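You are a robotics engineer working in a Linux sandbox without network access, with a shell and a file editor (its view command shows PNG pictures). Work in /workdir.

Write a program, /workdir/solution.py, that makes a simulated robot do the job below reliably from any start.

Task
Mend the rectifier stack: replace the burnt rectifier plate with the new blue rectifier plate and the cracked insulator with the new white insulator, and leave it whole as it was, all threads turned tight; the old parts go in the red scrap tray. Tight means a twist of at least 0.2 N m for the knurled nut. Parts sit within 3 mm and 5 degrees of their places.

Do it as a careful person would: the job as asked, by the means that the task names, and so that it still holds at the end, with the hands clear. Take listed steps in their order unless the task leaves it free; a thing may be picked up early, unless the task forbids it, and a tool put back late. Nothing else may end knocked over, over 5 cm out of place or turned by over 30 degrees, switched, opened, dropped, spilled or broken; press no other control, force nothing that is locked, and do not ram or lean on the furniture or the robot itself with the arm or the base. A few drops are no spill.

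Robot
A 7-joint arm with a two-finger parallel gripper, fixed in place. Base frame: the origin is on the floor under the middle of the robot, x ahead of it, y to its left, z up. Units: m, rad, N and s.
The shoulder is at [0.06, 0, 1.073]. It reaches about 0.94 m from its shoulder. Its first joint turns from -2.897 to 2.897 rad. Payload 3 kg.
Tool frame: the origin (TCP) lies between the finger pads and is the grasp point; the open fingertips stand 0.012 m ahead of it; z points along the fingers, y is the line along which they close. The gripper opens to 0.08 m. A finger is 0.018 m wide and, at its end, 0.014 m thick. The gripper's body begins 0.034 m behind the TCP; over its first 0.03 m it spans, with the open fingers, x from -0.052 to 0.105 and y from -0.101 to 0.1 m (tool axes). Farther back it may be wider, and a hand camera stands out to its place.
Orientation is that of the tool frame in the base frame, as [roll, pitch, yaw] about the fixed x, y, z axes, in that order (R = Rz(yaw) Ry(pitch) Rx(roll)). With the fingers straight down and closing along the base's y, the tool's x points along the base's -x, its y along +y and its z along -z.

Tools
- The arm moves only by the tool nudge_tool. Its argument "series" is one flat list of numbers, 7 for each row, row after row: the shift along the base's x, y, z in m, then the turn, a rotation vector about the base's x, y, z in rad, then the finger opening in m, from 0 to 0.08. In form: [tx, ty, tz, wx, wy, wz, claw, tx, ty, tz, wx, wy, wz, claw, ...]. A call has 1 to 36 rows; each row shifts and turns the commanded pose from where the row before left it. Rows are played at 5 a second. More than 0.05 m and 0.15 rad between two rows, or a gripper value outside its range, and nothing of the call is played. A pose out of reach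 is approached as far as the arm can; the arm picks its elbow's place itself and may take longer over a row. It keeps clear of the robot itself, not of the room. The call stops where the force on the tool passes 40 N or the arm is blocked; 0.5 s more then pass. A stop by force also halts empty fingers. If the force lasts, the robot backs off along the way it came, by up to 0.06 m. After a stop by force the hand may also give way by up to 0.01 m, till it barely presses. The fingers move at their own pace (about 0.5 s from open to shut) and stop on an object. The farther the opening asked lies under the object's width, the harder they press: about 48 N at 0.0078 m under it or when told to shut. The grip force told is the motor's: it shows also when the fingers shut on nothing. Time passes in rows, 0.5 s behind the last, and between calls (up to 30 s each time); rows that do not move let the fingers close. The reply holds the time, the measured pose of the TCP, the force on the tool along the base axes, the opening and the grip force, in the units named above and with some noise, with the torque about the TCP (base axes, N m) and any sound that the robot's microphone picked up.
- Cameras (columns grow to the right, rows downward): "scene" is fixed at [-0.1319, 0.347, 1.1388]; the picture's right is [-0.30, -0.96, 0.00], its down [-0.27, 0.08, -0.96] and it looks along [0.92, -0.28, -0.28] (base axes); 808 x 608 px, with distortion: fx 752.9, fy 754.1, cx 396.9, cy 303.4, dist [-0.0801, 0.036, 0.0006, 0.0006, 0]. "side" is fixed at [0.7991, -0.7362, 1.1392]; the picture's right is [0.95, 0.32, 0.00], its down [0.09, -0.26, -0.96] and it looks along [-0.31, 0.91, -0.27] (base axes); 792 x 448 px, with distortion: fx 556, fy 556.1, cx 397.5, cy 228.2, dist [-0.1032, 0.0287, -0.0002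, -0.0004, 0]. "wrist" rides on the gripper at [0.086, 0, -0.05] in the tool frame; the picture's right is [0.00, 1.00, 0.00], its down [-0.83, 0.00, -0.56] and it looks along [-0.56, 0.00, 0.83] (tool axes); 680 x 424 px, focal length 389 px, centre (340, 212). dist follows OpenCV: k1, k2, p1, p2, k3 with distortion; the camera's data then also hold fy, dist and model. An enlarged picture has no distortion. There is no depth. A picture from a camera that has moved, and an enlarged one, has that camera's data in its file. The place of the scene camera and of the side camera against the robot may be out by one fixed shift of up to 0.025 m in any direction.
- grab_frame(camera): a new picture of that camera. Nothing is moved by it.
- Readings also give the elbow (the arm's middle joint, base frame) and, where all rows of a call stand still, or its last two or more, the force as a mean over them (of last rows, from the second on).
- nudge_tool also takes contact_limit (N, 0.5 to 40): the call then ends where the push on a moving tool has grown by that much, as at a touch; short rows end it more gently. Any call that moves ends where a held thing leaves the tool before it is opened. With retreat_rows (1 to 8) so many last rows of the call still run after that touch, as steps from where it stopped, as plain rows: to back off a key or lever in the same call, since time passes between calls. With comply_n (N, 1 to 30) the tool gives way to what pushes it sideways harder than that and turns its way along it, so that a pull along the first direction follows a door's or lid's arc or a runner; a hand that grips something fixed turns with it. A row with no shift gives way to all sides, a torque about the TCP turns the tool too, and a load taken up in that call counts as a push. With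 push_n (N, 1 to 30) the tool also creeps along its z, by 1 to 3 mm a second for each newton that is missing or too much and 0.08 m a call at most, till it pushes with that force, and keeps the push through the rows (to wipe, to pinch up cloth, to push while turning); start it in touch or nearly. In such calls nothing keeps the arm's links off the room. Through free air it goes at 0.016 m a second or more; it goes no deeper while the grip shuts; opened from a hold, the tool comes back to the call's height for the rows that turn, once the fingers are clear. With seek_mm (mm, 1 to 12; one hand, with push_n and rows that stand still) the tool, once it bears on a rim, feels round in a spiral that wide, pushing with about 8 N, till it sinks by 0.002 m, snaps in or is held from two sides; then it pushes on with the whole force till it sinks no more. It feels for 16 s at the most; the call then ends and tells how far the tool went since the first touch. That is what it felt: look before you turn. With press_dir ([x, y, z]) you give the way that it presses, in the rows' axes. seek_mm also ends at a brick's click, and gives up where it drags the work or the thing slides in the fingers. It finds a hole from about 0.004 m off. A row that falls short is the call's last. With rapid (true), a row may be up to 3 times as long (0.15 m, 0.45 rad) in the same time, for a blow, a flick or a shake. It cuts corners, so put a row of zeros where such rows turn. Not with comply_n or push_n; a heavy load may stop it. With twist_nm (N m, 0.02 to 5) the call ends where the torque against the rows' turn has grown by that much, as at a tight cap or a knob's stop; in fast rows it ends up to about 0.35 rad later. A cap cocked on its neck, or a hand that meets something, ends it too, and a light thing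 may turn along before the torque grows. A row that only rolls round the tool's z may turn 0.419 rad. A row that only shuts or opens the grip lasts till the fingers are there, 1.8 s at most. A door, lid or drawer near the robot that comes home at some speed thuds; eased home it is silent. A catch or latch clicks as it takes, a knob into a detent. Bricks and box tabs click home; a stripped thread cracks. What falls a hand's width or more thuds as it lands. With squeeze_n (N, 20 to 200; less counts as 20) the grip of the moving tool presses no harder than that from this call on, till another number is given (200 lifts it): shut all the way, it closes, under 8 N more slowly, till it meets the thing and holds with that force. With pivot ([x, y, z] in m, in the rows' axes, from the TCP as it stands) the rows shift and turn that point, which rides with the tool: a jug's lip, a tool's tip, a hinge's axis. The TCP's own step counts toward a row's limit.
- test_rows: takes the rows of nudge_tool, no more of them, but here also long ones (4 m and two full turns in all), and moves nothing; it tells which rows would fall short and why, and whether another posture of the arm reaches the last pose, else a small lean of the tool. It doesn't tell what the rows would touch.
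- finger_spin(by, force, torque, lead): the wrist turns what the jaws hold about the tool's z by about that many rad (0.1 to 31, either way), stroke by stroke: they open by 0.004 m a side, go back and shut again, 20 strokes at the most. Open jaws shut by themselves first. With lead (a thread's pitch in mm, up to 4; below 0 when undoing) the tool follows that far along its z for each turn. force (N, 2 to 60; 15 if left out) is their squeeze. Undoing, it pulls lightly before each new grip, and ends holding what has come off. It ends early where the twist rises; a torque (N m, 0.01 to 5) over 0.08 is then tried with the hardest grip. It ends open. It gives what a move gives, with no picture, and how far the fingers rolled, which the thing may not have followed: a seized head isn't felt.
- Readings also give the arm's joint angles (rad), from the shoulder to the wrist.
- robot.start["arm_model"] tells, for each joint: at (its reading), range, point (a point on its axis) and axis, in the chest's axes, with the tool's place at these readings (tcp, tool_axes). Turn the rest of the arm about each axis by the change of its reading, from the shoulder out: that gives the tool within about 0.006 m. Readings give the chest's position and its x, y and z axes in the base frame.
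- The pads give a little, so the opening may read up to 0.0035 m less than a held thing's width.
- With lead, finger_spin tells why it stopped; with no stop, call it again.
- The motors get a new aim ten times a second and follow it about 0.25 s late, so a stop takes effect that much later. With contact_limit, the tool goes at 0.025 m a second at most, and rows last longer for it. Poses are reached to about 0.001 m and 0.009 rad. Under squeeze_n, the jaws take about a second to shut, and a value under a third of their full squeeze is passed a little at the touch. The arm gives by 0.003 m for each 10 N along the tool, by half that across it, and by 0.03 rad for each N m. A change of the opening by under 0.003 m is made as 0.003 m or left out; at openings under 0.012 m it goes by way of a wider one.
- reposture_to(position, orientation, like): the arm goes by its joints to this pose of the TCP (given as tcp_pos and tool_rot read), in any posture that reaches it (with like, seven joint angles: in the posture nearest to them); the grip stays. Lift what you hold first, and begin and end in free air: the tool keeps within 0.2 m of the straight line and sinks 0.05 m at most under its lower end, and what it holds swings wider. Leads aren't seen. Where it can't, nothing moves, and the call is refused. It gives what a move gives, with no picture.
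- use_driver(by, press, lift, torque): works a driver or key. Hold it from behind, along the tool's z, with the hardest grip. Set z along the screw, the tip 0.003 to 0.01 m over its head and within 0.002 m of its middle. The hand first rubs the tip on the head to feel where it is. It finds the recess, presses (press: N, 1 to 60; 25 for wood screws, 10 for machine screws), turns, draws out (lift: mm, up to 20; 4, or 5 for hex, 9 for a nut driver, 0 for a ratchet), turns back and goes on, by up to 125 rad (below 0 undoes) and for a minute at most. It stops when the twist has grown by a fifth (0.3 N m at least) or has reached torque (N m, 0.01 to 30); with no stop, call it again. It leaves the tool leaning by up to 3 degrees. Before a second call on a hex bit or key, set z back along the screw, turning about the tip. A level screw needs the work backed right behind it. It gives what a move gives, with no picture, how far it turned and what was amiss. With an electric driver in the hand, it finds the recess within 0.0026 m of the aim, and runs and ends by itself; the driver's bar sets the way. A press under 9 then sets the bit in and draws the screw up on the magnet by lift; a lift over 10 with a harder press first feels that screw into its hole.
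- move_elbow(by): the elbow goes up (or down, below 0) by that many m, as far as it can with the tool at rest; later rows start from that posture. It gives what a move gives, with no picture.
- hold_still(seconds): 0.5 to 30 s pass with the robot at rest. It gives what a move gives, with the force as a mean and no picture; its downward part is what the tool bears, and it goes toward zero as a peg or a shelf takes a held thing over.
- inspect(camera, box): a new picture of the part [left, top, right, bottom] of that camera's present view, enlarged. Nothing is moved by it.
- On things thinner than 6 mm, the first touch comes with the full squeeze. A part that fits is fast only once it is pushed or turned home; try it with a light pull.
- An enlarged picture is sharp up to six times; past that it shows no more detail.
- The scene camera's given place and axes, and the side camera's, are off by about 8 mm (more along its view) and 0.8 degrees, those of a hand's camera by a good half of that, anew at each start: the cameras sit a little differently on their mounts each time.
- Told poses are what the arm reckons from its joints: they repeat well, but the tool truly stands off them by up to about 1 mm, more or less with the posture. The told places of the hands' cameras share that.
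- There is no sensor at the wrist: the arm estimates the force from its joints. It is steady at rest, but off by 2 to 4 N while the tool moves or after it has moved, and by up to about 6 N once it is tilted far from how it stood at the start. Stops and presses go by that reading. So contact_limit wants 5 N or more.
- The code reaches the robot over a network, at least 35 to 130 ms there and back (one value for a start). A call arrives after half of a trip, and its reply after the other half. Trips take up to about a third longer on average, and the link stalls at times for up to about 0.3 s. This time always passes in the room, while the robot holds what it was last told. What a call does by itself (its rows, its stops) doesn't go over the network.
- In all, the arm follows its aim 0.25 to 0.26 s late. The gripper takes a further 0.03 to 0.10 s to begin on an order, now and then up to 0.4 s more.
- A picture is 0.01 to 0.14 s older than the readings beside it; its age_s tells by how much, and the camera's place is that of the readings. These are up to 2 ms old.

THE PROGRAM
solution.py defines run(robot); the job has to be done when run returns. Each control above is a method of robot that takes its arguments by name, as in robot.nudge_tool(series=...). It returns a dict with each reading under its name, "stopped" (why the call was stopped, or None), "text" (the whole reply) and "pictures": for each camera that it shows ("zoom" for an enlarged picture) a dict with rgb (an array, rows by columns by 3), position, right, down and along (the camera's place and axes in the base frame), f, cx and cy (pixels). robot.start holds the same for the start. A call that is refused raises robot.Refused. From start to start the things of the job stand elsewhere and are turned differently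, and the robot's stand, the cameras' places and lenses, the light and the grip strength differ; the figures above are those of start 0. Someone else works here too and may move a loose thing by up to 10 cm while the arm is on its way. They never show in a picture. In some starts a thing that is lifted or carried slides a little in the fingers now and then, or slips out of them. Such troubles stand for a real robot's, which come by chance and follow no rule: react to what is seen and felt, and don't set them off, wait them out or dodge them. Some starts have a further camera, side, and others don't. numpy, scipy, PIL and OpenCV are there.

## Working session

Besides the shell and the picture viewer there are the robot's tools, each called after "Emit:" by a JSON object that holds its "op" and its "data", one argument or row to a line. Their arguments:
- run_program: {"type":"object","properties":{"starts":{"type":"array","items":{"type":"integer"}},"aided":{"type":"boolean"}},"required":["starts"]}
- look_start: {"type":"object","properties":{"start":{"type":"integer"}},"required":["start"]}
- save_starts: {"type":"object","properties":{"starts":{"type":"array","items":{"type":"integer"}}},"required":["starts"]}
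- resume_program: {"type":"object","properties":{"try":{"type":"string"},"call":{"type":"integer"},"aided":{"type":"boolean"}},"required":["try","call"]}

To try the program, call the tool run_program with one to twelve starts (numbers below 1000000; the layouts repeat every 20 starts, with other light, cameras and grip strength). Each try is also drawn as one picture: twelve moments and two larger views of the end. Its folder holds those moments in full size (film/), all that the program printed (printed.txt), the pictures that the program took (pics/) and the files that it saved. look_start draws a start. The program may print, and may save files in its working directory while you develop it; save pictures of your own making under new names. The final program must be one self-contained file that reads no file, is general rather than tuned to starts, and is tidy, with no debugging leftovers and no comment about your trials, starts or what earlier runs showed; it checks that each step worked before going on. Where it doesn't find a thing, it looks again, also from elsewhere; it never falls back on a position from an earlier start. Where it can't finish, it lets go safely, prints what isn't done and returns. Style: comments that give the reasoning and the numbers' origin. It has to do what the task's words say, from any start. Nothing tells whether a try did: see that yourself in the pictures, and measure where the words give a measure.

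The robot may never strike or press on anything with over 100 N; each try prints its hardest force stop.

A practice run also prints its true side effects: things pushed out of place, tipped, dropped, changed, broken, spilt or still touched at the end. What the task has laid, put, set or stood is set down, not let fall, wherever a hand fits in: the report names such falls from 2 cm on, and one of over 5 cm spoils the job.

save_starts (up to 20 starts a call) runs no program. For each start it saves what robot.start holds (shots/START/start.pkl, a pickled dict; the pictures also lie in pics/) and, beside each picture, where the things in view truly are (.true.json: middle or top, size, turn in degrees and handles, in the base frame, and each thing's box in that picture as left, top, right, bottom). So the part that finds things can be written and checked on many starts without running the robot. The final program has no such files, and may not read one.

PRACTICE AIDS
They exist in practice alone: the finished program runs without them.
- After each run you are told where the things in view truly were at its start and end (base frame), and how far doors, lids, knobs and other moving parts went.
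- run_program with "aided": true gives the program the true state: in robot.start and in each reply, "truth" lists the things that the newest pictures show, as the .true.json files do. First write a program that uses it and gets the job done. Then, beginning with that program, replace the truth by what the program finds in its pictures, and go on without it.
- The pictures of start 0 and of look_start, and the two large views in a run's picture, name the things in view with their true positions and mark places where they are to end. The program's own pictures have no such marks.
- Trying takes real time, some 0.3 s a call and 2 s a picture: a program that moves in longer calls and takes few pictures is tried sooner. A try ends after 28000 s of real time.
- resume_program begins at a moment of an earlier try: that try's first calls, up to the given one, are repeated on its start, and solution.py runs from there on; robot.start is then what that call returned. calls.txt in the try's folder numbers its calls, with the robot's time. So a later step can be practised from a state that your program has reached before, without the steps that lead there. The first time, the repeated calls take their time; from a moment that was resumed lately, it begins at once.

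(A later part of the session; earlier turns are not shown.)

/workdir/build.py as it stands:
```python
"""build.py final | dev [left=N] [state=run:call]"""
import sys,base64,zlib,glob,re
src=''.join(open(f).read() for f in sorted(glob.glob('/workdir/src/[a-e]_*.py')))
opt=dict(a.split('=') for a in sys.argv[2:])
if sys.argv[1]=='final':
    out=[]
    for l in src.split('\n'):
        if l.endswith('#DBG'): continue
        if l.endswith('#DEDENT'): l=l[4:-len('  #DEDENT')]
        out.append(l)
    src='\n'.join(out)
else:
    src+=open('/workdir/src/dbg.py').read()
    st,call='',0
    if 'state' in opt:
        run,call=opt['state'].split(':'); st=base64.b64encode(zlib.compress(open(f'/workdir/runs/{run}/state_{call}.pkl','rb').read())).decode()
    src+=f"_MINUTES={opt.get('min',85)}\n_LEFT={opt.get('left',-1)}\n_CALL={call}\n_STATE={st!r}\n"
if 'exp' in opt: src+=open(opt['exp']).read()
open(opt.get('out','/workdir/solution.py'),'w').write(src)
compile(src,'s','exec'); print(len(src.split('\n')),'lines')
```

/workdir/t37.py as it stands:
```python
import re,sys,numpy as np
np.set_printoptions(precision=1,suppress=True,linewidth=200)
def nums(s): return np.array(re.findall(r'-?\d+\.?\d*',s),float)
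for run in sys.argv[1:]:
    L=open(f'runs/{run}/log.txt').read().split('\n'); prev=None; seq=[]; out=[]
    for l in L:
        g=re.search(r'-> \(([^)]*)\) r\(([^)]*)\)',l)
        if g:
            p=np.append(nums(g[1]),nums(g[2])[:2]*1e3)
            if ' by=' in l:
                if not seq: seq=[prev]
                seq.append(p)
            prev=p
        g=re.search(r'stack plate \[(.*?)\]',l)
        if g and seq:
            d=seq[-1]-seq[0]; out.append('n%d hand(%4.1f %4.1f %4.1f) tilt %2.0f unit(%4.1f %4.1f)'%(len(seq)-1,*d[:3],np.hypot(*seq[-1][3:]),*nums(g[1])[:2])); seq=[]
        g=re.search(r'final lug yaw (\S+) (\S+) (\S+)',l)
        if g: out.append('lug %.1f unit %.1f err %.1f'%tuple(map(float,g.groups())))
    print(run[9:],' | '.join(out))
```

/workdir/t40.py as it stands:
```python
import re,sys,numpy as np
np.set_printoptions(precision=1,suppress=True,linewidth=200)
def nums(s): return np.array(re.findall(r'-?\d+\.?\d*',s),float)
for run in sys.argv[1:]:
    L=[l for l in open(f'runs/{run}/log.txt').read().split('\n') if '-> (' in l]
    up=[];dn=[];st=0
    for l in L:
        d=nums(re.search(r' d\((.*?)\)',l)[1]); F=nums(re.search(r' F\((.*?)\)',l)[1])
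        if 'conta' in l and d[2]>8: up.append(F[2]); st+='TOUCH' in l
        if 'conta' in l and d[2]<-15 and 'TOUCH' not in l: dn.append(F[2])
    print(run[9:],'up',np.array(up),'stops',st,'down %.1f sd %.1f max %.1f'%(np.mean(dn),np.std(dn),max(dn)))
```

Emit:
{"op": "run_program", "data": {
  "starts": [8307,8104,10007,10104,10205,10302,10410,10513]
}}

```text
start 8307: the program ran to its end; ended at 900 s after 363 calls; force stops 0; side effects: none; picture: runs/030_start8307/film.png
truly, at the start (base frame, m): black terminal lug middle [0.701, 0.114, 0.772], turned -135.0 degrees; blue rectifier plate middle [0.711, 0.124, 0.78], turned -45.0 degrees; copper spacer middle [0.711, 0.124, 0.789], turned -45.0 degrees; blue rectifier plate middle [0.711, 0.124, 0.797], turned -45.0 degrees; copper spacer middle [0.711, 0.124, 0.806], turned -45.0 degrees; blue rectifier plate middle [0.611, 0.29, 0.744], turned -26.0 degrees; copper spacer middle [0.711, 0.124, 0.823], turned -45.0 degrees; blue rectifier plate middle [0.711, 0.124, 0.831], turned -45.0 degrees; red terminal lug middle [0.701, 0.114, 0.84], turned -135.0 degrees; white insulator middle [0.583, 0.217, 0.744], turned 16.0 degrees; knurled nut middle [0.711, 0.124, 0.859], turned -45.0 degrees; burnt rectifier plate middle [0.711, 0.124, 0.814], turned -45.0 degrees; cracked insulator middle [0.711, 0.124, 0.848], turned -45.0 degrees; scrap top [0.603, 0.063, 0.744], turned -138.0 degrees
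truly, at the end (base frame, m): black terminal lug middle [0.7, 0.113, 0.772], turned -136.0 degrees; blue rectifier plate middle [0.709, 0.123, 0.78], turned -46.0 degrees; copper spacer middle [0.709, 0.123, 0.789], turned -46.0 degrees; blue rectifier plate middle [0.709, 0.123, 0.797], turned -46.0 degrees; copper spacer middle [0.709, 0.123, 0.806], turned -46.0 degrees; blue rectifier plate middle [0.709, 0.123, 0.814], turned -48.0 degrees; copper spacer middle [0.709, 0.122, 0.823], turned -46.0 degrees; blue rectifier plate middle [0.709, 0.123, 0.831], turned -46.0 degrees; red terminal lug middle [0.7, 0.113, 0.84], turned -135.0 degrees; white insulator middle [0.71, 0.123, 0.848], turned -60.0 degrees; knurled nut middle [0.71, 0.122, 0.859], turned -59.0 degrees; burnt rectifier plate middle [0.584, 0.076, 0.748], turned -75.0 degrees; cracked insulator middle [0.629, 0.033, 0.748], turned 0.0 degrees; scrap top [0.603, 0.063, 0.744], turned -138.0 degrees; red scrap tray middle [0.603, 0.063, 0.754], turned -138.0 degrees; grey power unit middle [0.682, 0.151, 0.802], turned -46.0 degrees
The stack is mended and both old parts lie in the scrap tray.

start 8104: the program ran to its end; ended at 873 s after 330 calls; force stops 0; side effects: none; picture: runs/030_start8104/film.png
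truly, at the start (base frame, m): black terminal lug middle [0.701, 0.256, 0.772], turned -135.0 degrees; blue rectifier plate middle [0.711, 0.265, 0.78], turned -45.0 degrees; copper spacer middle [0.711, 0.265, 0.789], turned -45.0 degrees; blue rectifier plate middle [0.711, 0.265, 0.797], turned -45.0 degrees; copper spacer middle [0.711, 0.265, 0.806], turned -45.0 degrees; blue rectifier plate middle [0.5, 0.203, 0.744], turned 68.0 degrees; copper spacer middle [0.711, 0.265, 0.823], turned -45.0 degrees; blue rectifier plate middle [0.711, 0.265, 0.831], turned -45.0 degrees; red terminal lug middle [0.701, 0.256, 0.84], turned -135.0 degrees; white insulator middle [0.563, 0.338, 0.744], turned 89.0 degrees; knurled nut middle [0.711, 0.265, 0.859], turned -45.0 degrees; burnt rectifier plate middle [0.711, 0.265, 0.814], turned -45.0 degrees; cracked insulator middle [0.711, 0.265, 0.848], turned -45.0 degrees; scrap top [0.799, 0.149, 0.744], turned -45.0 degrees; round red badge middle [0.771, -0.099, 0.747], turned 55.0 degrees
truly, at the end (base frame, m): black terminal lug middle [0.701, 0.254, 0.772], turned -136.0 degrees; blue rectifier plate middle [0.71, 0.264, 0.78], turned -46.0 degrees; copper spacer middle [0.71, 0.264, 0.789], turned -46.0 degrees; blue rectifier plate middle [0.71, 0.264, 0.797], turned -46.0 degrees; copper spacer middle [0.711, 0.263, 0.806], turned -46.0 degrees; blue rectifier plate middle [0.71, 0.263, 0.814], turned 69.0 degrees; copper spacer middle [0.71, 0.264, 0.823], turned -45.0 degrees; blue rectifier plate middle [0.71, 0.264, 0.831], turned -45.0 degrees; red terminal lug middle [0.7, 0.254, 0.84], turned -135.0 degrees; white insulator middle [0.711, 0.264, 0.848], turned 113.0 degrees; knurled nut middle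 [0.71, 0.264, 0.859], turned -63.0 degrees; burnt rectifier plate middle [0.814, 0.166, 0.748], turned -15.0 degrees; cracked insulator middle [0.765, 0.115, 0.748], turned -45.0 degrees; scrap top [0.8, 0.149, 0.744], turned -45.0 degrees; grey power unit middle [0.682, 0.292, 0.802], turned -46.0 degrees; red scrap tray middle [0.8, 0.149, 0.754], turned -45.0 degrees
The stack is mended and both old parts lie in the scrap tray.

start 10007: the program ran to its end; ended at 940 s after 364 calls; force stops 0; side effects: none; picture: runs/030_start10007/film.png
truly, at the start (base frame, m): black terminal lug middle [0.701, 0.114, 0.772], turned -135.0 degrees; blue rectifier plate middle [0.711, 0.124, 0.78], turned -45.0 degrees; copper spacer middle [0.711, 0.124, 0.789], turned -45.0 degrees; blue rectifier plate middle [0.711, 0.124, 0.797], turned -45.0 degrees; copper spacer middle [0.711, 0.124, 0.806], turned -45.0 degrees; blue rectifier plate middle [0.611, 0.29, 0.744], turned -26.0 degrees; copper spacer middle [0.711, 0.124, 0.823], turned -45.0 degrees; blue rectifier plate middle [0.711, 0.124, 0.831], turned -45.0 degrees; red terminal lug middle [0.701, 0.114, 0.84], turned -135.0 degrees; white insulator middle [0.583, 0.217, 0.744], turned 16.0 degrees; knurled nut middle [0.711, 0.124, 0.859], turned -45.0 degrees; burnt rectifier plate middle [0.711, 0.124, 0.814], turned -45.0 degrees; cracked insulator middle [0.711, 0.124, 0.848], turned -45.0 degrees; scrap top [0.603, 0.063, 0.744], turned -138.0 degrees
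truly, at the end (base frame, m): black terminal lug middle [0.701, 0.114, 0.772], turned -135.0 degrees; blue rectifier plate middle [0.711, 0.123, 0.78], turned -45.0 degrees; copper spacer middle [0.711, 0.123, 0.789], turned -45.0 degrees; blue rectifier plate middle [0.711, 0.123, 0.797], turned -45.0 degrees; copper spacer middle [0.711, 0.123, 0.806], turned -45.0 degrees; blue rectifier plate middle [0.711, 0.123, 0.814], turned -63.0 degrees; copper spacer middle [0.711, 0.123, 0.823], turned -38.0 degrees; blue rectifier plate middle [0.711, 0.123, 0.831], turned -44.0 degrees; red terminal lug middle [0.701, 0.114, 0.84], turned -134.0 degrees; white insulator middle [0.711, 0.124, 0.848], turned -63.0 degrees; knurled nut middle [0.711, 0.123, 0.859], turned -70.0 degrees; burnt rectifier plate middle [0.625, 0.05, 0.748], turned 105.0 degrees; cracked insulator middle [0.576, 0.085, 0.748], turned -15.0 degrees; scrap top [0.605, 0.064, 0.744], turned -138.0 degrees; red scrap tray middle [0.605, 0.064, 0.754], turned -138.0 degrees; grey power unit middle [0.682, 0.152, 0.802], turned -45.0 degrees
Trying the new blue plate again: it does not show where it was.
The stack is mended and both old parts lie in the scrap tray.

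start 10104: the program ran to its end; ended at 864 s after 337 calls; force stops 0; side effects: none; picture: runs/030_start10104/film.png
truly, at the start (base frame, m): black terminal lug middle [0.701, 0.256, 0.772], turned -135.0 degrees; blue rectifier plate middle [0.711, 0.265, 0.78], turned -45.0 degrees; copper spacer middle [0.711, 0.265, 0.789], turned -45.0 degrees; blue rectifier plate middle [0.711, 0.265, 0.797], turned -45.0 degrees; copper spacer middle [0.711, 0.265, 0.806], turned -45.0 degrees; blue rectifier plate middle [0.5, 0.203, 0.744], turned 68.0 degrees; copper spacer middle [0.711, 0.265, 0.823], turned -45.0 degrees; blue rectifier plate middle [0.711, 0.265, 0.831], turned -45.0 degrees; red terminal lug middle [0.701, 0.256, 0.84], turned -135.0 degrees; white insulator middle [0.563, 0.338, 0.744], turned 89.0 degrees; knurled nut middle [0.711, 0.265, 0.859], turned -45.0 degrees; burnt rectifier plate middle [0.711, 0.265, 0.814], turned -45.0 degrees; cracked insulator middle [0.711, 0.265, 0.848], turned -45.0 degrees; scrap top [0.799, 0.149, 0.744], turned -45.0 degrees
truly, at the end (base frame, m): black terminal lug middle [0.701, 0.255, 0.772], turned -135.0 degrees; blue rectifier plate middle [0.711, 0.265, 0.78], turned -45.0 degrees; copper spacer middle [0.711, 0.265, 0.789], turned -45.0 degrees; blue rectifier plate middle [0.711, 0.265, 0.797], turned -45.0 degrees; copper spacer middle [0.711, 0.265, 0.806], turned -45.0 degrees; blue rectifier plate middle [0.711, 0.265, 0.814], turned 69.0 degrees; copper spacer middle [0.711, 0.265, 0.823], turned -45.0 degrees; blue rectifier plate middle [0.711, 0.265, 0.831], turned -39.0 degrees; red terminal lug middle [0.702, 0.256, 0.84], turned -135.0 degrees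; white insulator middle [0.711, 0.265, 0.848], turned 112.0 degrees; knurled nut middle [0.711, 0.265, 0.859], turned -69.0 degrees; burnt rectifier plate middle [0.809, 0.17, 0.748], turned 30.0 degrees; cracked insulator middle [0.767, 0.114, 0.748], turned -44.0 degrees; scrap top [0.801, 0.149, 0.744], turned -45.0 degrees; grey power unit middle [0.682, 0.293, 0.802], turned -45.0 degrees; red scrap tray middle [0.801, 0.149, 0.754], turned -45.0 degrees
The stack is mended and both old parts lie in the scrap tray.

start 10205: the program ran to its end; ended at 919 s after 338 calls; force stops 0; side effects: none; picture: runs/030_start10205/film.png
truly, at the start (base frame, m): black terminal lug middle [0.526, -0.465, 0.772], turned 180.0 degrees; blue rectifier plate middle [0.54, -0.465, 0.78], turned -90.0 degrees; copper spacer middle [0.54, -0.465, 0.789], turned -90.0 degrees; blue rectifier plate middle [0.54, -0.465, 0.797], turned -90.0 degrees; copper spacer middle [0.54, -0.465, 0.806], turned -90.0 degrees; blue rectifier plate middle [0.36, -0.505, 0.744], turned 42.0 degrees; copper spacer middle [0.54, -0.465, 0.823], turned -90.0 degrees; blue rectifier plate middle [0.54, -0.465, 0.831], turned -90.0 degrees; red terminal lug middle [0.526, -0.465, 0.84], turned 180.0 degrees; white insulator middle [0.433, -0.483, 0.744], turned -161.0 degrees; knurled nut middle [0.54, -0.465, 0.859], turned -90.0 degrees; burnt rectifier plate middle [0.54, -0.465, 0.814], turned -90.0 degrees; cracked insulator middle [0.54, -0.465, 0.848], turned -90.0 degrees; scrap top [0.52, -0.61, 0.744], turned -90.0 degrees
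truly, at the end (base frame, m): black terminal lug middle [0.526, -0.466, 0.772], turned -180.0 degrees; blue rectifier plate middle [0.54, -0.466, 0.78], turned -90.0 degrees; copper spacer middle [0.54, -0.466, 0.789], turned -90.0 degrees; blue rectifier plate middle [0.54, -0.466, 0.797], turned -90.0 degrees; copper spacer middle [0.54, -0.466, 0.806], turned -90.0 degrees; blue rectifier plate middle [0.54, -0.466, 0.814], turned 42.0 degrees; copper spacer middle [0.54, -0.467, 0.823], turned -90.0 degrees; blue rectifier plate middle [0.54, -0.466, 0.831], turned -90.0 degrees; red terminal lug middle [0.526, -0.467, 0.84], turned -179.0 degrees; white insulator middle [0.54, -0.467, 0.848], turned -162.0 degrees; knurled nut middle [0.54, -0.466, 0.859], turned 27.0 degrees; burnt rectifier plate middle [0.542, -0.616, 0.748], turned -30.0 degrees; cracked insulator middle [0.472, -0.613, 0.748], turned -90.0 degrees; scrap top [0.521, -0.611, 0.744], turned -90.0 degrees; grey power unit middle [0.54, -0.426, 0.802], turned -90.0 degrees; red scrap tray middle [0.521, -0.611, 0.754], turned -90.0 degrees
The stack is mended and both old parts lie in the scrap tray.

start 10302: the program ran to its end; ended at 862 s after 327 calls; force stops 0; side effects: none; picture: runs/030_start10302/film.png
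truly, at the start (base frame, m): black terminal lug middle [0.666, 0.15, 0.772], turned -135.0 degrees; blue rectifier plate middle [0.675, 0.159, 0.78], turned -45.0 degrees; copper spacer middle [0.675, 0.159, 0.789], turned -45.0 degrees; blue rectifier plate middle [0.675, 0.159, 0.797], turned -45.0 degrees; copper spacer middle [0.675, 0.159, 0.806], turned -45.0 degrees; blue rectifier plate middle [0.539, 0.079, 0.744], turned -100.0 degrees; copper spacer middle [0.675, 0.159, 0.823], turned -45.0 degrees; blue rectifier plate middle [0.675, 0.159, 0.831], turned -45.0 degrees; red terminal lug middle [0.666, 0.15, 0.84], turned -135.0 degrees; white insulator middle [0.472, 0.225, 0.744], turned 177.0 degrees; knurled nut middle [0.675, 0.159, 0.859], turned -45.0 degrees; burnt rectifier plate middle [0.675, 0.159, 0.814], turned -45.0 degrees; cracked insulator middle [0.675, 0.159, 0.848], turned -45.0 degrees; scrap top [0.764, 0.043, 0.744], turned -45.0 degrees; grey power unit middle [0.647, 0.188, 0.802], turned -45.0 degrees; red scrap tray middle [0.764, 0.043, 0.754], turned -45.0 degrees
truly, at the end (base frame, m): black terminal lug middle [0.664, 0.146, 0.772], turned -137.0 degrees; blue rectifier plate middle [0.674, 0.155, 0.78], turned -47.0 degrees; copper spacer middle [0.674, 0.155, 0.789], turned -47.0 degrees; blue rectifier plate middle [0.674, 0.155, 0.797], turned -47.0 degrees; copper spacer middle [0.674, 0.155, 0.806], turned -47.0 degrees; blue rectifier plate middle [0.674, 0.155, 0.814], turned -99.0 degrees; copper spacer middle [0.674, 0.155, 0.823], turned -47.0 degrees; blue rectifier plate middle [0.674, 0.155, 0.831], turned -33.0 degrees; red terminal lug middle [0.664, 0.146, 0.84], turned -136.0 degrees; white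 insulator middle [0.674, 0.155, 0.848], turned 176.0 degrees; knurled nut middle [0.674, 0.155, 0.859], turned -67.0 degrees; burnt rectifier plate middle [0.781, 0.057, 0.748], turned -149.0 degrees; cracked insulator middle [0.731, 0.007, 0.748], turned -45.0 degrees; scrap top [0.764, 0.043, 0.744], turned -45.0 degrees; grey power unit middle [0.646, 0.184, 0.802], turned -47.0 degrees; red scrap tray middle [0.764, 0.043, 0.754], turned -45.0 degrees
The stack is mended and both old parts lie in the scrap tray.

start 10410: the program ran to its end; ended at 879 s after 353 calls; force stops 0; side effects: none; picture: runs/030_start10410/film.png
truly, at the start (base frame, m): black terminal lug middle [0.701, 0.185, 0.772], turned -135.0 degrees; blue rectifier plate middle [0.711, 0.195, 0.78], turned -45.0 degrees; copper spacer middle [0.711, 0.195, 0.789], turned -45.0 degrees; blue rectifier plate middle [0.711, 0.195, 0.797], turned -45.0 degrees; copper spacer middle [0.711, 0.195, 0.806], turned -45.0 degrees; blue rectifier plate middle [0.655, 0.033, 0.744], turned -132.0 degrees; copper spacer middle [0.711, 0.195, 0.823], turned -45.0 degrees; blue rectifier plate middle [0.711, 0.195, 0.831], turned -45.0 degrees; red terminal lug middle [0.701, 0.185, 0.84], turned -135.0 degrees; white insulator middle [0.601, 0.167, 0.744], turned -163.0 degrees; knurled nut middle [0.711, 0.195, 0.859], turned -45.0 degrees; burnt rectifier plate middle [0.711, 0.195, 0.814], turned -45.0 degrees; cracked insulator middle [0.711, 0.195, 0.848], turned -45.0 degrees; scrap top [0.799, 0.078, 0.744], turned -45.0 degrees; grey power unit middle [0.682, 0.223, 0.802], turned -45.0 degrees; leaflet middle [0.847, 0.322, 0.873], turned -46.0 degrees
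truly, at the end (base frame, m): black terminal lug middle [0.7, 0.183, 0.772], turned -136.0 degrees; blue rectifier plate middle [0.71, 0.193, 0.78], turned -46.0 degrees; copper spacer middle [0.71, 0.193, 0.789], turned -46.0 degrees; blue rectifier plate middle [0.71, 0.193, 0.797], turned -46.0 degrees; copper spacer middle [0.71, 0.193, 0.806], turned -46.0 degrees; blue rectifier plate middle [0.71, 0.193, 0.814], turned -133.0 degrees; copper spacer middle [0.71, 0.193, 0.823], turned -46.0 degrees; blue rectifier plate middle [0.71, 0.193, 0.831], turned -46.0 degrees; red terminal lug middle [0.7, 0.183, 0.84], turned -135.0 degrees; white insulator middle [0.71, 0.193, 0.848], turned -171.0 degrees; knurled nut middle [0.71, 0.193, 0.859], turned -65.0 degrees; burnt rectifier plate middle [0.815, 0.096, 0.748], turned 45.0 degrees; cracked insulator middle [0.765, 0.045, 0.748], turned -45.0 degrees; scrap top [0.801, 0.078, 0.744], turned -45.0 degrees; grey power unit middle [0.682, 0.221, 0.802], turned -46.0 degrees; red scrap tray middle [0.801, 0.078, 0.754], turned -45.0 degrees
Trying the red terminal lug again: it does not show where it was.
The stack is mended and both old parts lie in the scrap tray.

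start 10513: the program ran to its end; ended at 885 s after 347 calls; force stops 0; side effects: none; picture: runs/030_start10513/film.png
truly, at the start (base frame, m): black terminal lug middle [0.465, 0.626, 0.772], turned -90.0 degrees; blue rectifier plate middle [0.465, 0.64, 0.78], turned 0.0 degrees; copper spacer middle [0.465, 0.64, 0.789], turned 0.0 degrees; blue rectifier plate middle [0.465, 0.64, 0.797], turned 0.0 degrees; copper spacer middle [0.465, 0.64, 0.806], turned 0.0 degrees; blue rectifier plate middle [0.272, 0.652, 0.744], turned -82.0 degrees; copper spacer middle [0.465, 0.64, 0.823], turned 0.0 degrees; blue rectifier plate middle [0.465, 0.64, 0.831], turned 0.0 degrees; red terminal lug middle [0.465, 0.626, 0.84], turned -90.0 degrees; white insulator middle [0.453, 0.547, 0.744], turned -37.0 degrees; knurled nut middle [0.465, 0.64, 0.859], turned 0.0 degrees; burnt rectifier plate middle [0.465, 0.64, 0.814], turned 0.0 degrees; cracked insulator middle [0.465, 0.64, 0.848], turned 0.0 degrees; scrap top [0.61, 0.62, 0.744], turned 0.0 degrees; grey power unit middle [0.425, 0.64, 0.802], turned 0.0 degrees
truly, at the end (base frame, m): black terminal lug middle [0.466, 0.624, 0.772], turned -91.0 degrees; blue rectifier plate middle [0.466, 0.638, 0.78], turned -1.0 degrees; copper spacer middle [0.466, 0.638, 0.789], turned -1.0 degrees; blue rectifier plate middle [0.466, 0.638, 0.797], turned -1.0 degrees; copper spacer middle [0.466, 0.638, 0.806], turned -1.0 degrees; blue rectifier plate middle [0.467, 0.638, 0.814], turned -82.0 degrees; copper spacer middle [0.467, 0.638, 0.823], turned 0.0 degrees; blue rectifier plate middle [0.466, 0.638, 0.831], turned 0.0 degrees; red terminal lug middle [0.467, 0.624,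 0.84], turned -90.0 degrees; white insulator middle [0.467, 0.638, 0.848], turned -67.0 degrees; knurled nut middle [0.467, 0.638, 0.859], turned -13.0 degrees; burnt rectifier plate middle [0.605, 0.642, 0.748], turned 60.0 degrees; cracked insulator middle [0.608, 0.572, 0.748], turned 0.0 degrees; scrap top [0.61, 0.62, 0.744], turned 0.0 degrees; grey power unit middle [0.427, 0.638, 0.802], turned -1.0 degrees; red scrap tray middle [0.61, 0.62, 0.754], turned 0.0 degrees
Trying the new blue plate again: it does not show where it was.
The stack is mended and both old parts lie in the scrap tray.
```

```bash
cd /workdir && python build.py final && R=$(cd runs; ls -d 030_*) && python t37.py $R; python t40.py $R; grep -n "by=" runs/030_start8307/log.txt | cut -c1-260
```

```text
1573 lines
10007 n4 hand(-0.6 -0.9 10.9) tilt  3 unit(-1.2 -1.6) | n5 hand( 0.1  0.1 -5.7) tilt  9 unit(-0.0 -0.6) | lug 45.8 unit 44.8 err -0.5
10104 n4 hand( 0.0  0.2 10.4) tilt 10 unit( 0.1 -0.5) | n5 hand( 0.2  0.2 -5.8) tilt 10 unit( 0.5  0.2) | lug 46.2 unit 44.8 err -1.2
10205 n4 hand(-0.7 -0.5 12.2) tilt 39 unit(-0.1 -1.1) | n5 hand(-0.3 -0.4 -6.2) tilt  9 unit( 0.2 -0.2) | lug 2.2 unit -0.2 err -1.8
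10302 n4 hand(-0.7 -1.0 11.3) tilt 10 unit( 0.0 -0.2) | n4 hand(-0.5 -0.9 -6.0) tilt 18 unit(-0.9 -3.0) | lug 44.8 unit 43.2 err -1.2
10410 n4 hand(-1.3 -0.2 10.7) tilt 14 unit(-0.1 -0.5) | n5 hand( 0.3 -0.9 -5.2) tilt 19 unit( 0.3 -0.5) | lug 44.8 unit 44.5 err 0.2
10513 n4 hand( 1.8 -3.1 10.8) tilt 19 unit( 0.8 -1.7) | n5 hand( 0.7 -1.4 -5.8) tilt 16 unit( 0.9 -0.2) | lug 89.8 unit 88.2 err -1.0
8104 n4 hand(-0.5  0.3 11.4) tilt 11 unit(-0.1 -0.6) | n5 hand( 0.0 -0.8 -6.2) tilt  6 unit(-0.3 -0.9) | lug 45.0 unit 43.8 err -1.2
8307 n4 hand( 0.5 -0.9 12.0) tilt  2 unit(-0.2 -0.1) | n5 hand(-0.2 -0.7 -5.7) tilt 19 unit(-0.7 -0.5) | lug 46.2 unit 44.5 err -1.8
10007 up [-0.3 -0.8  0.3 -0.8 -1.   0.  -0.2 -0.1  0.   0.1  0.2 -0.7] stops 0 down 0.9 sd 0.6 max 1.8
10104 up [-0.6 -0.4  0.5 -1.3 -0.2 -0.5  0.8  0.2  0.4  0.  -0.6 -1.2] stops 0 down 0.9 sd 0.7 max 2.3
10205 up [-1.  -1.4  0.4  0.1 -0.6 -1.2  1.4 -1.6  1.   0.2  0.1 -0.4] stops 0 down 0.7 sd 0.8 max 2.7
10302 up [-0.6 -1.8 -0.6 -0.3 -1.  -0.8 -1.  -0.2 -0.3 -0.5 -0.5 -1.3] stops 0 down 1.5 sd 0.4 max 2.5
10410 up [-2.7  0.8  0.7  0.1 -0.6  0.5 -0.4 -0.5  0.4  0.5  0.1  0.2] stops 0 down 1.9 sd 0.8 max 3.1
10513 up [-0.7 -1.5  0.2 -0.8  0.  -1.6 -0.1  0.5 -1.4 -0.1 -1.  -0.8] stops 0 down 0.6 sd 0.8 max 2.5
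8104 up [-1.9 -0.1  0.3  0.  -0.9 -1.5 -1.4 -0.1 -0.9 -1.  -0.8  0.1] stops 0 down 1.0 sd 1.1 max 3.5
8307 up [-1.3 -0.7 -0.7  1.1 -0.1 -0.5  1.2  1.7 -0.8  1.   0.6 -0.6] stops 0 down 1.2 sd 0.9 max 2.9
67:>35 t106/249 1r d(0.0 0.0 0.0) w0.00 by=-12.6 -> (709.9 123.9 870.8) r(0.011 -0.005 0.808) F(0 -0 1.3) T0.09 g38.1/0 fingers rolled: -12.566 | strokes: 5
69:>37 t168/466 1r d(0.0 0.0 0.0) w0.00 by=-12.6 -> (710.2 123.5 872.9) r(0.002 -0.002 0.815) F(1 1 0.3) T-0.05 g38.1/0 fingers rolled: -12.566 | strokes: 5
71:>39 t230/658 1r d(0.0 0.0 0.0) w0.00 by=-12.6 -> (709.7 123.3 875.2) r(0.004 0.002 0.829) F(1 1 1.7) T0.12 g38.1/0 fingers rolled: -12.566 | strokes: 5
73:>41 t248/719 1r d(0.0 0.0 0.0) w0.00 by=-12.6 -> (709.8 123.5 879.0) r(-0.000 0.002 0.832) F(1 -0 -0.7) T-0.07 g24.0/40 fingers rolled: -3.142 | strokes: 2 | stopped: it has come off its thread and is still held
481:>340 t753/1373 1r d(0.0 0.0 0.0) w0.00 by=12.6 -> (708.6 122.4 869.9) r(0.002 0.002 -2.362) F(1 1 0.9) T0.24 g38.1/0 fingers rolled: 12.566 | strokes: 6
483:>342 t805/1530 1r d(0.0 0.0 0.0) w0.00 by=12.6 -> (708.6 122.4 868.1) r(0.020 -0.005 -2.370) F(2 2 -0.3) T0.09 g38.1/0 fingers rolled: 12.566 | strokes: 6
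485:>344 t858/1681 1r d(0.0 0.0 0.0) w0.00 by=12.6 -> (709.1 122.7 865.9) r(0.025 -0.002 -2.376) F(1 0 0.1) T0.10 g38.1/0 fingers rolled: 12.566 | strokes: 6
487:>346 t871/1744 1r d(0.0 0.0 0.0) w0.00 by=2.1 -> (709.0 122.4 867.4) r(0.022 0.003 -2.536) F(-0 2 -0.1) T0.24 g38.1/0 fingers rolled: 0.035 | strokes: 2 | stopped: the twist at the wrist rose to the torque asked for
488:>347 t885/1819 1r d(0.0 0.0 0.0) w0.00 by=2.1 -> (709.0 122.3 867.4) r(0.013 0.014 -2.916) F(0 1 0.3) T0.23 g38.1/0 fingers rolled: 0.262 | strokes: 2 | stopped: the twist at the wrist rose to the torque asked for
```

View /workdir/runs/030_start8307/film.png

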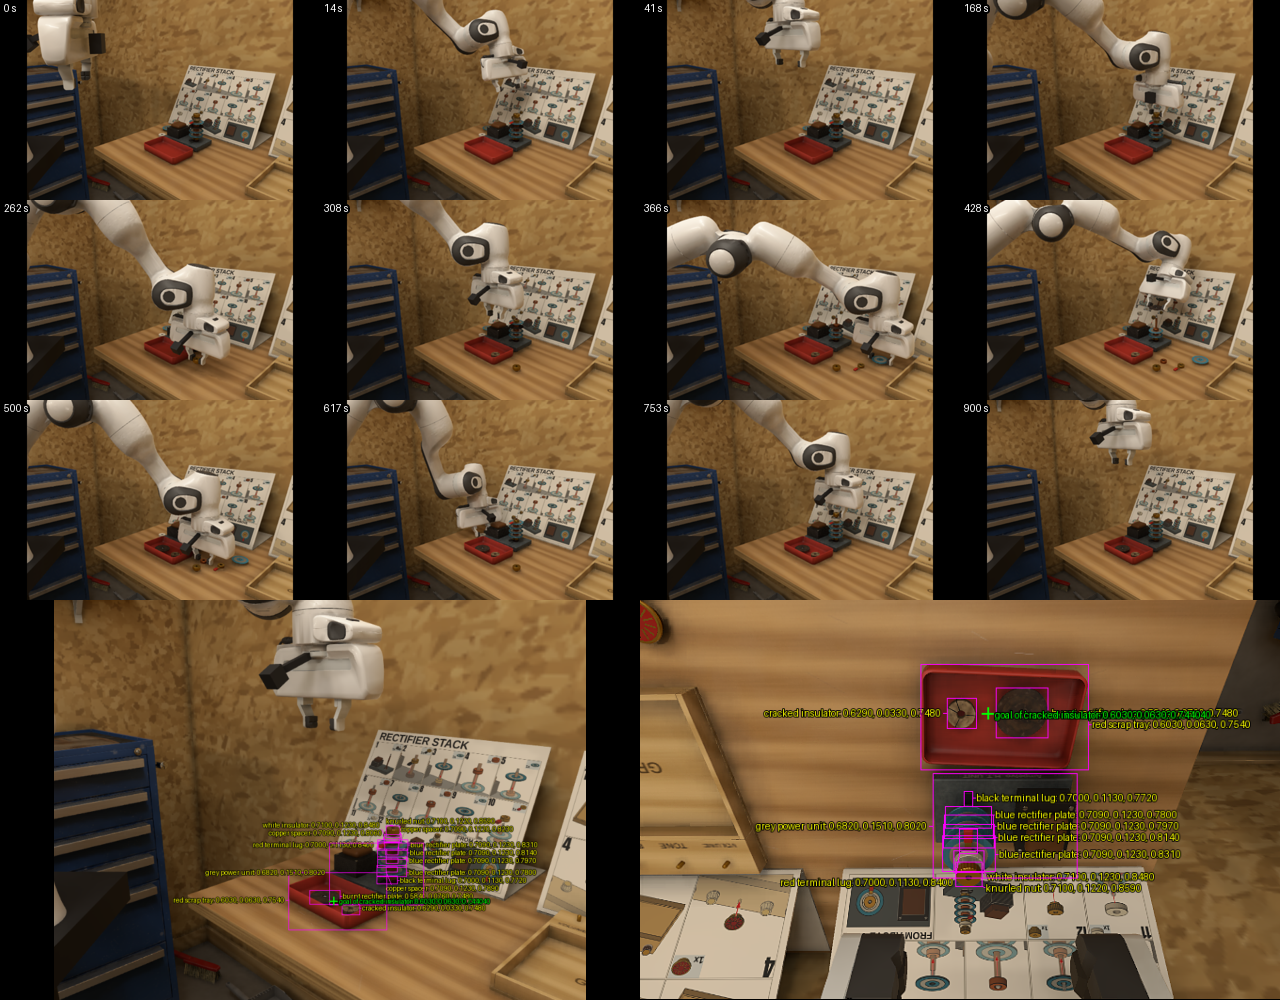

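```bash
cd /workdir && cmp solution.py final_d.py && grep -c "dbg\|DBG\|truth" solution.py; awk 'length>120' solution.py | wc -l; python -m pyflakes solution.py 2>&1 | head
```

```text
0
0
python3.13: No module named pyflakes
```

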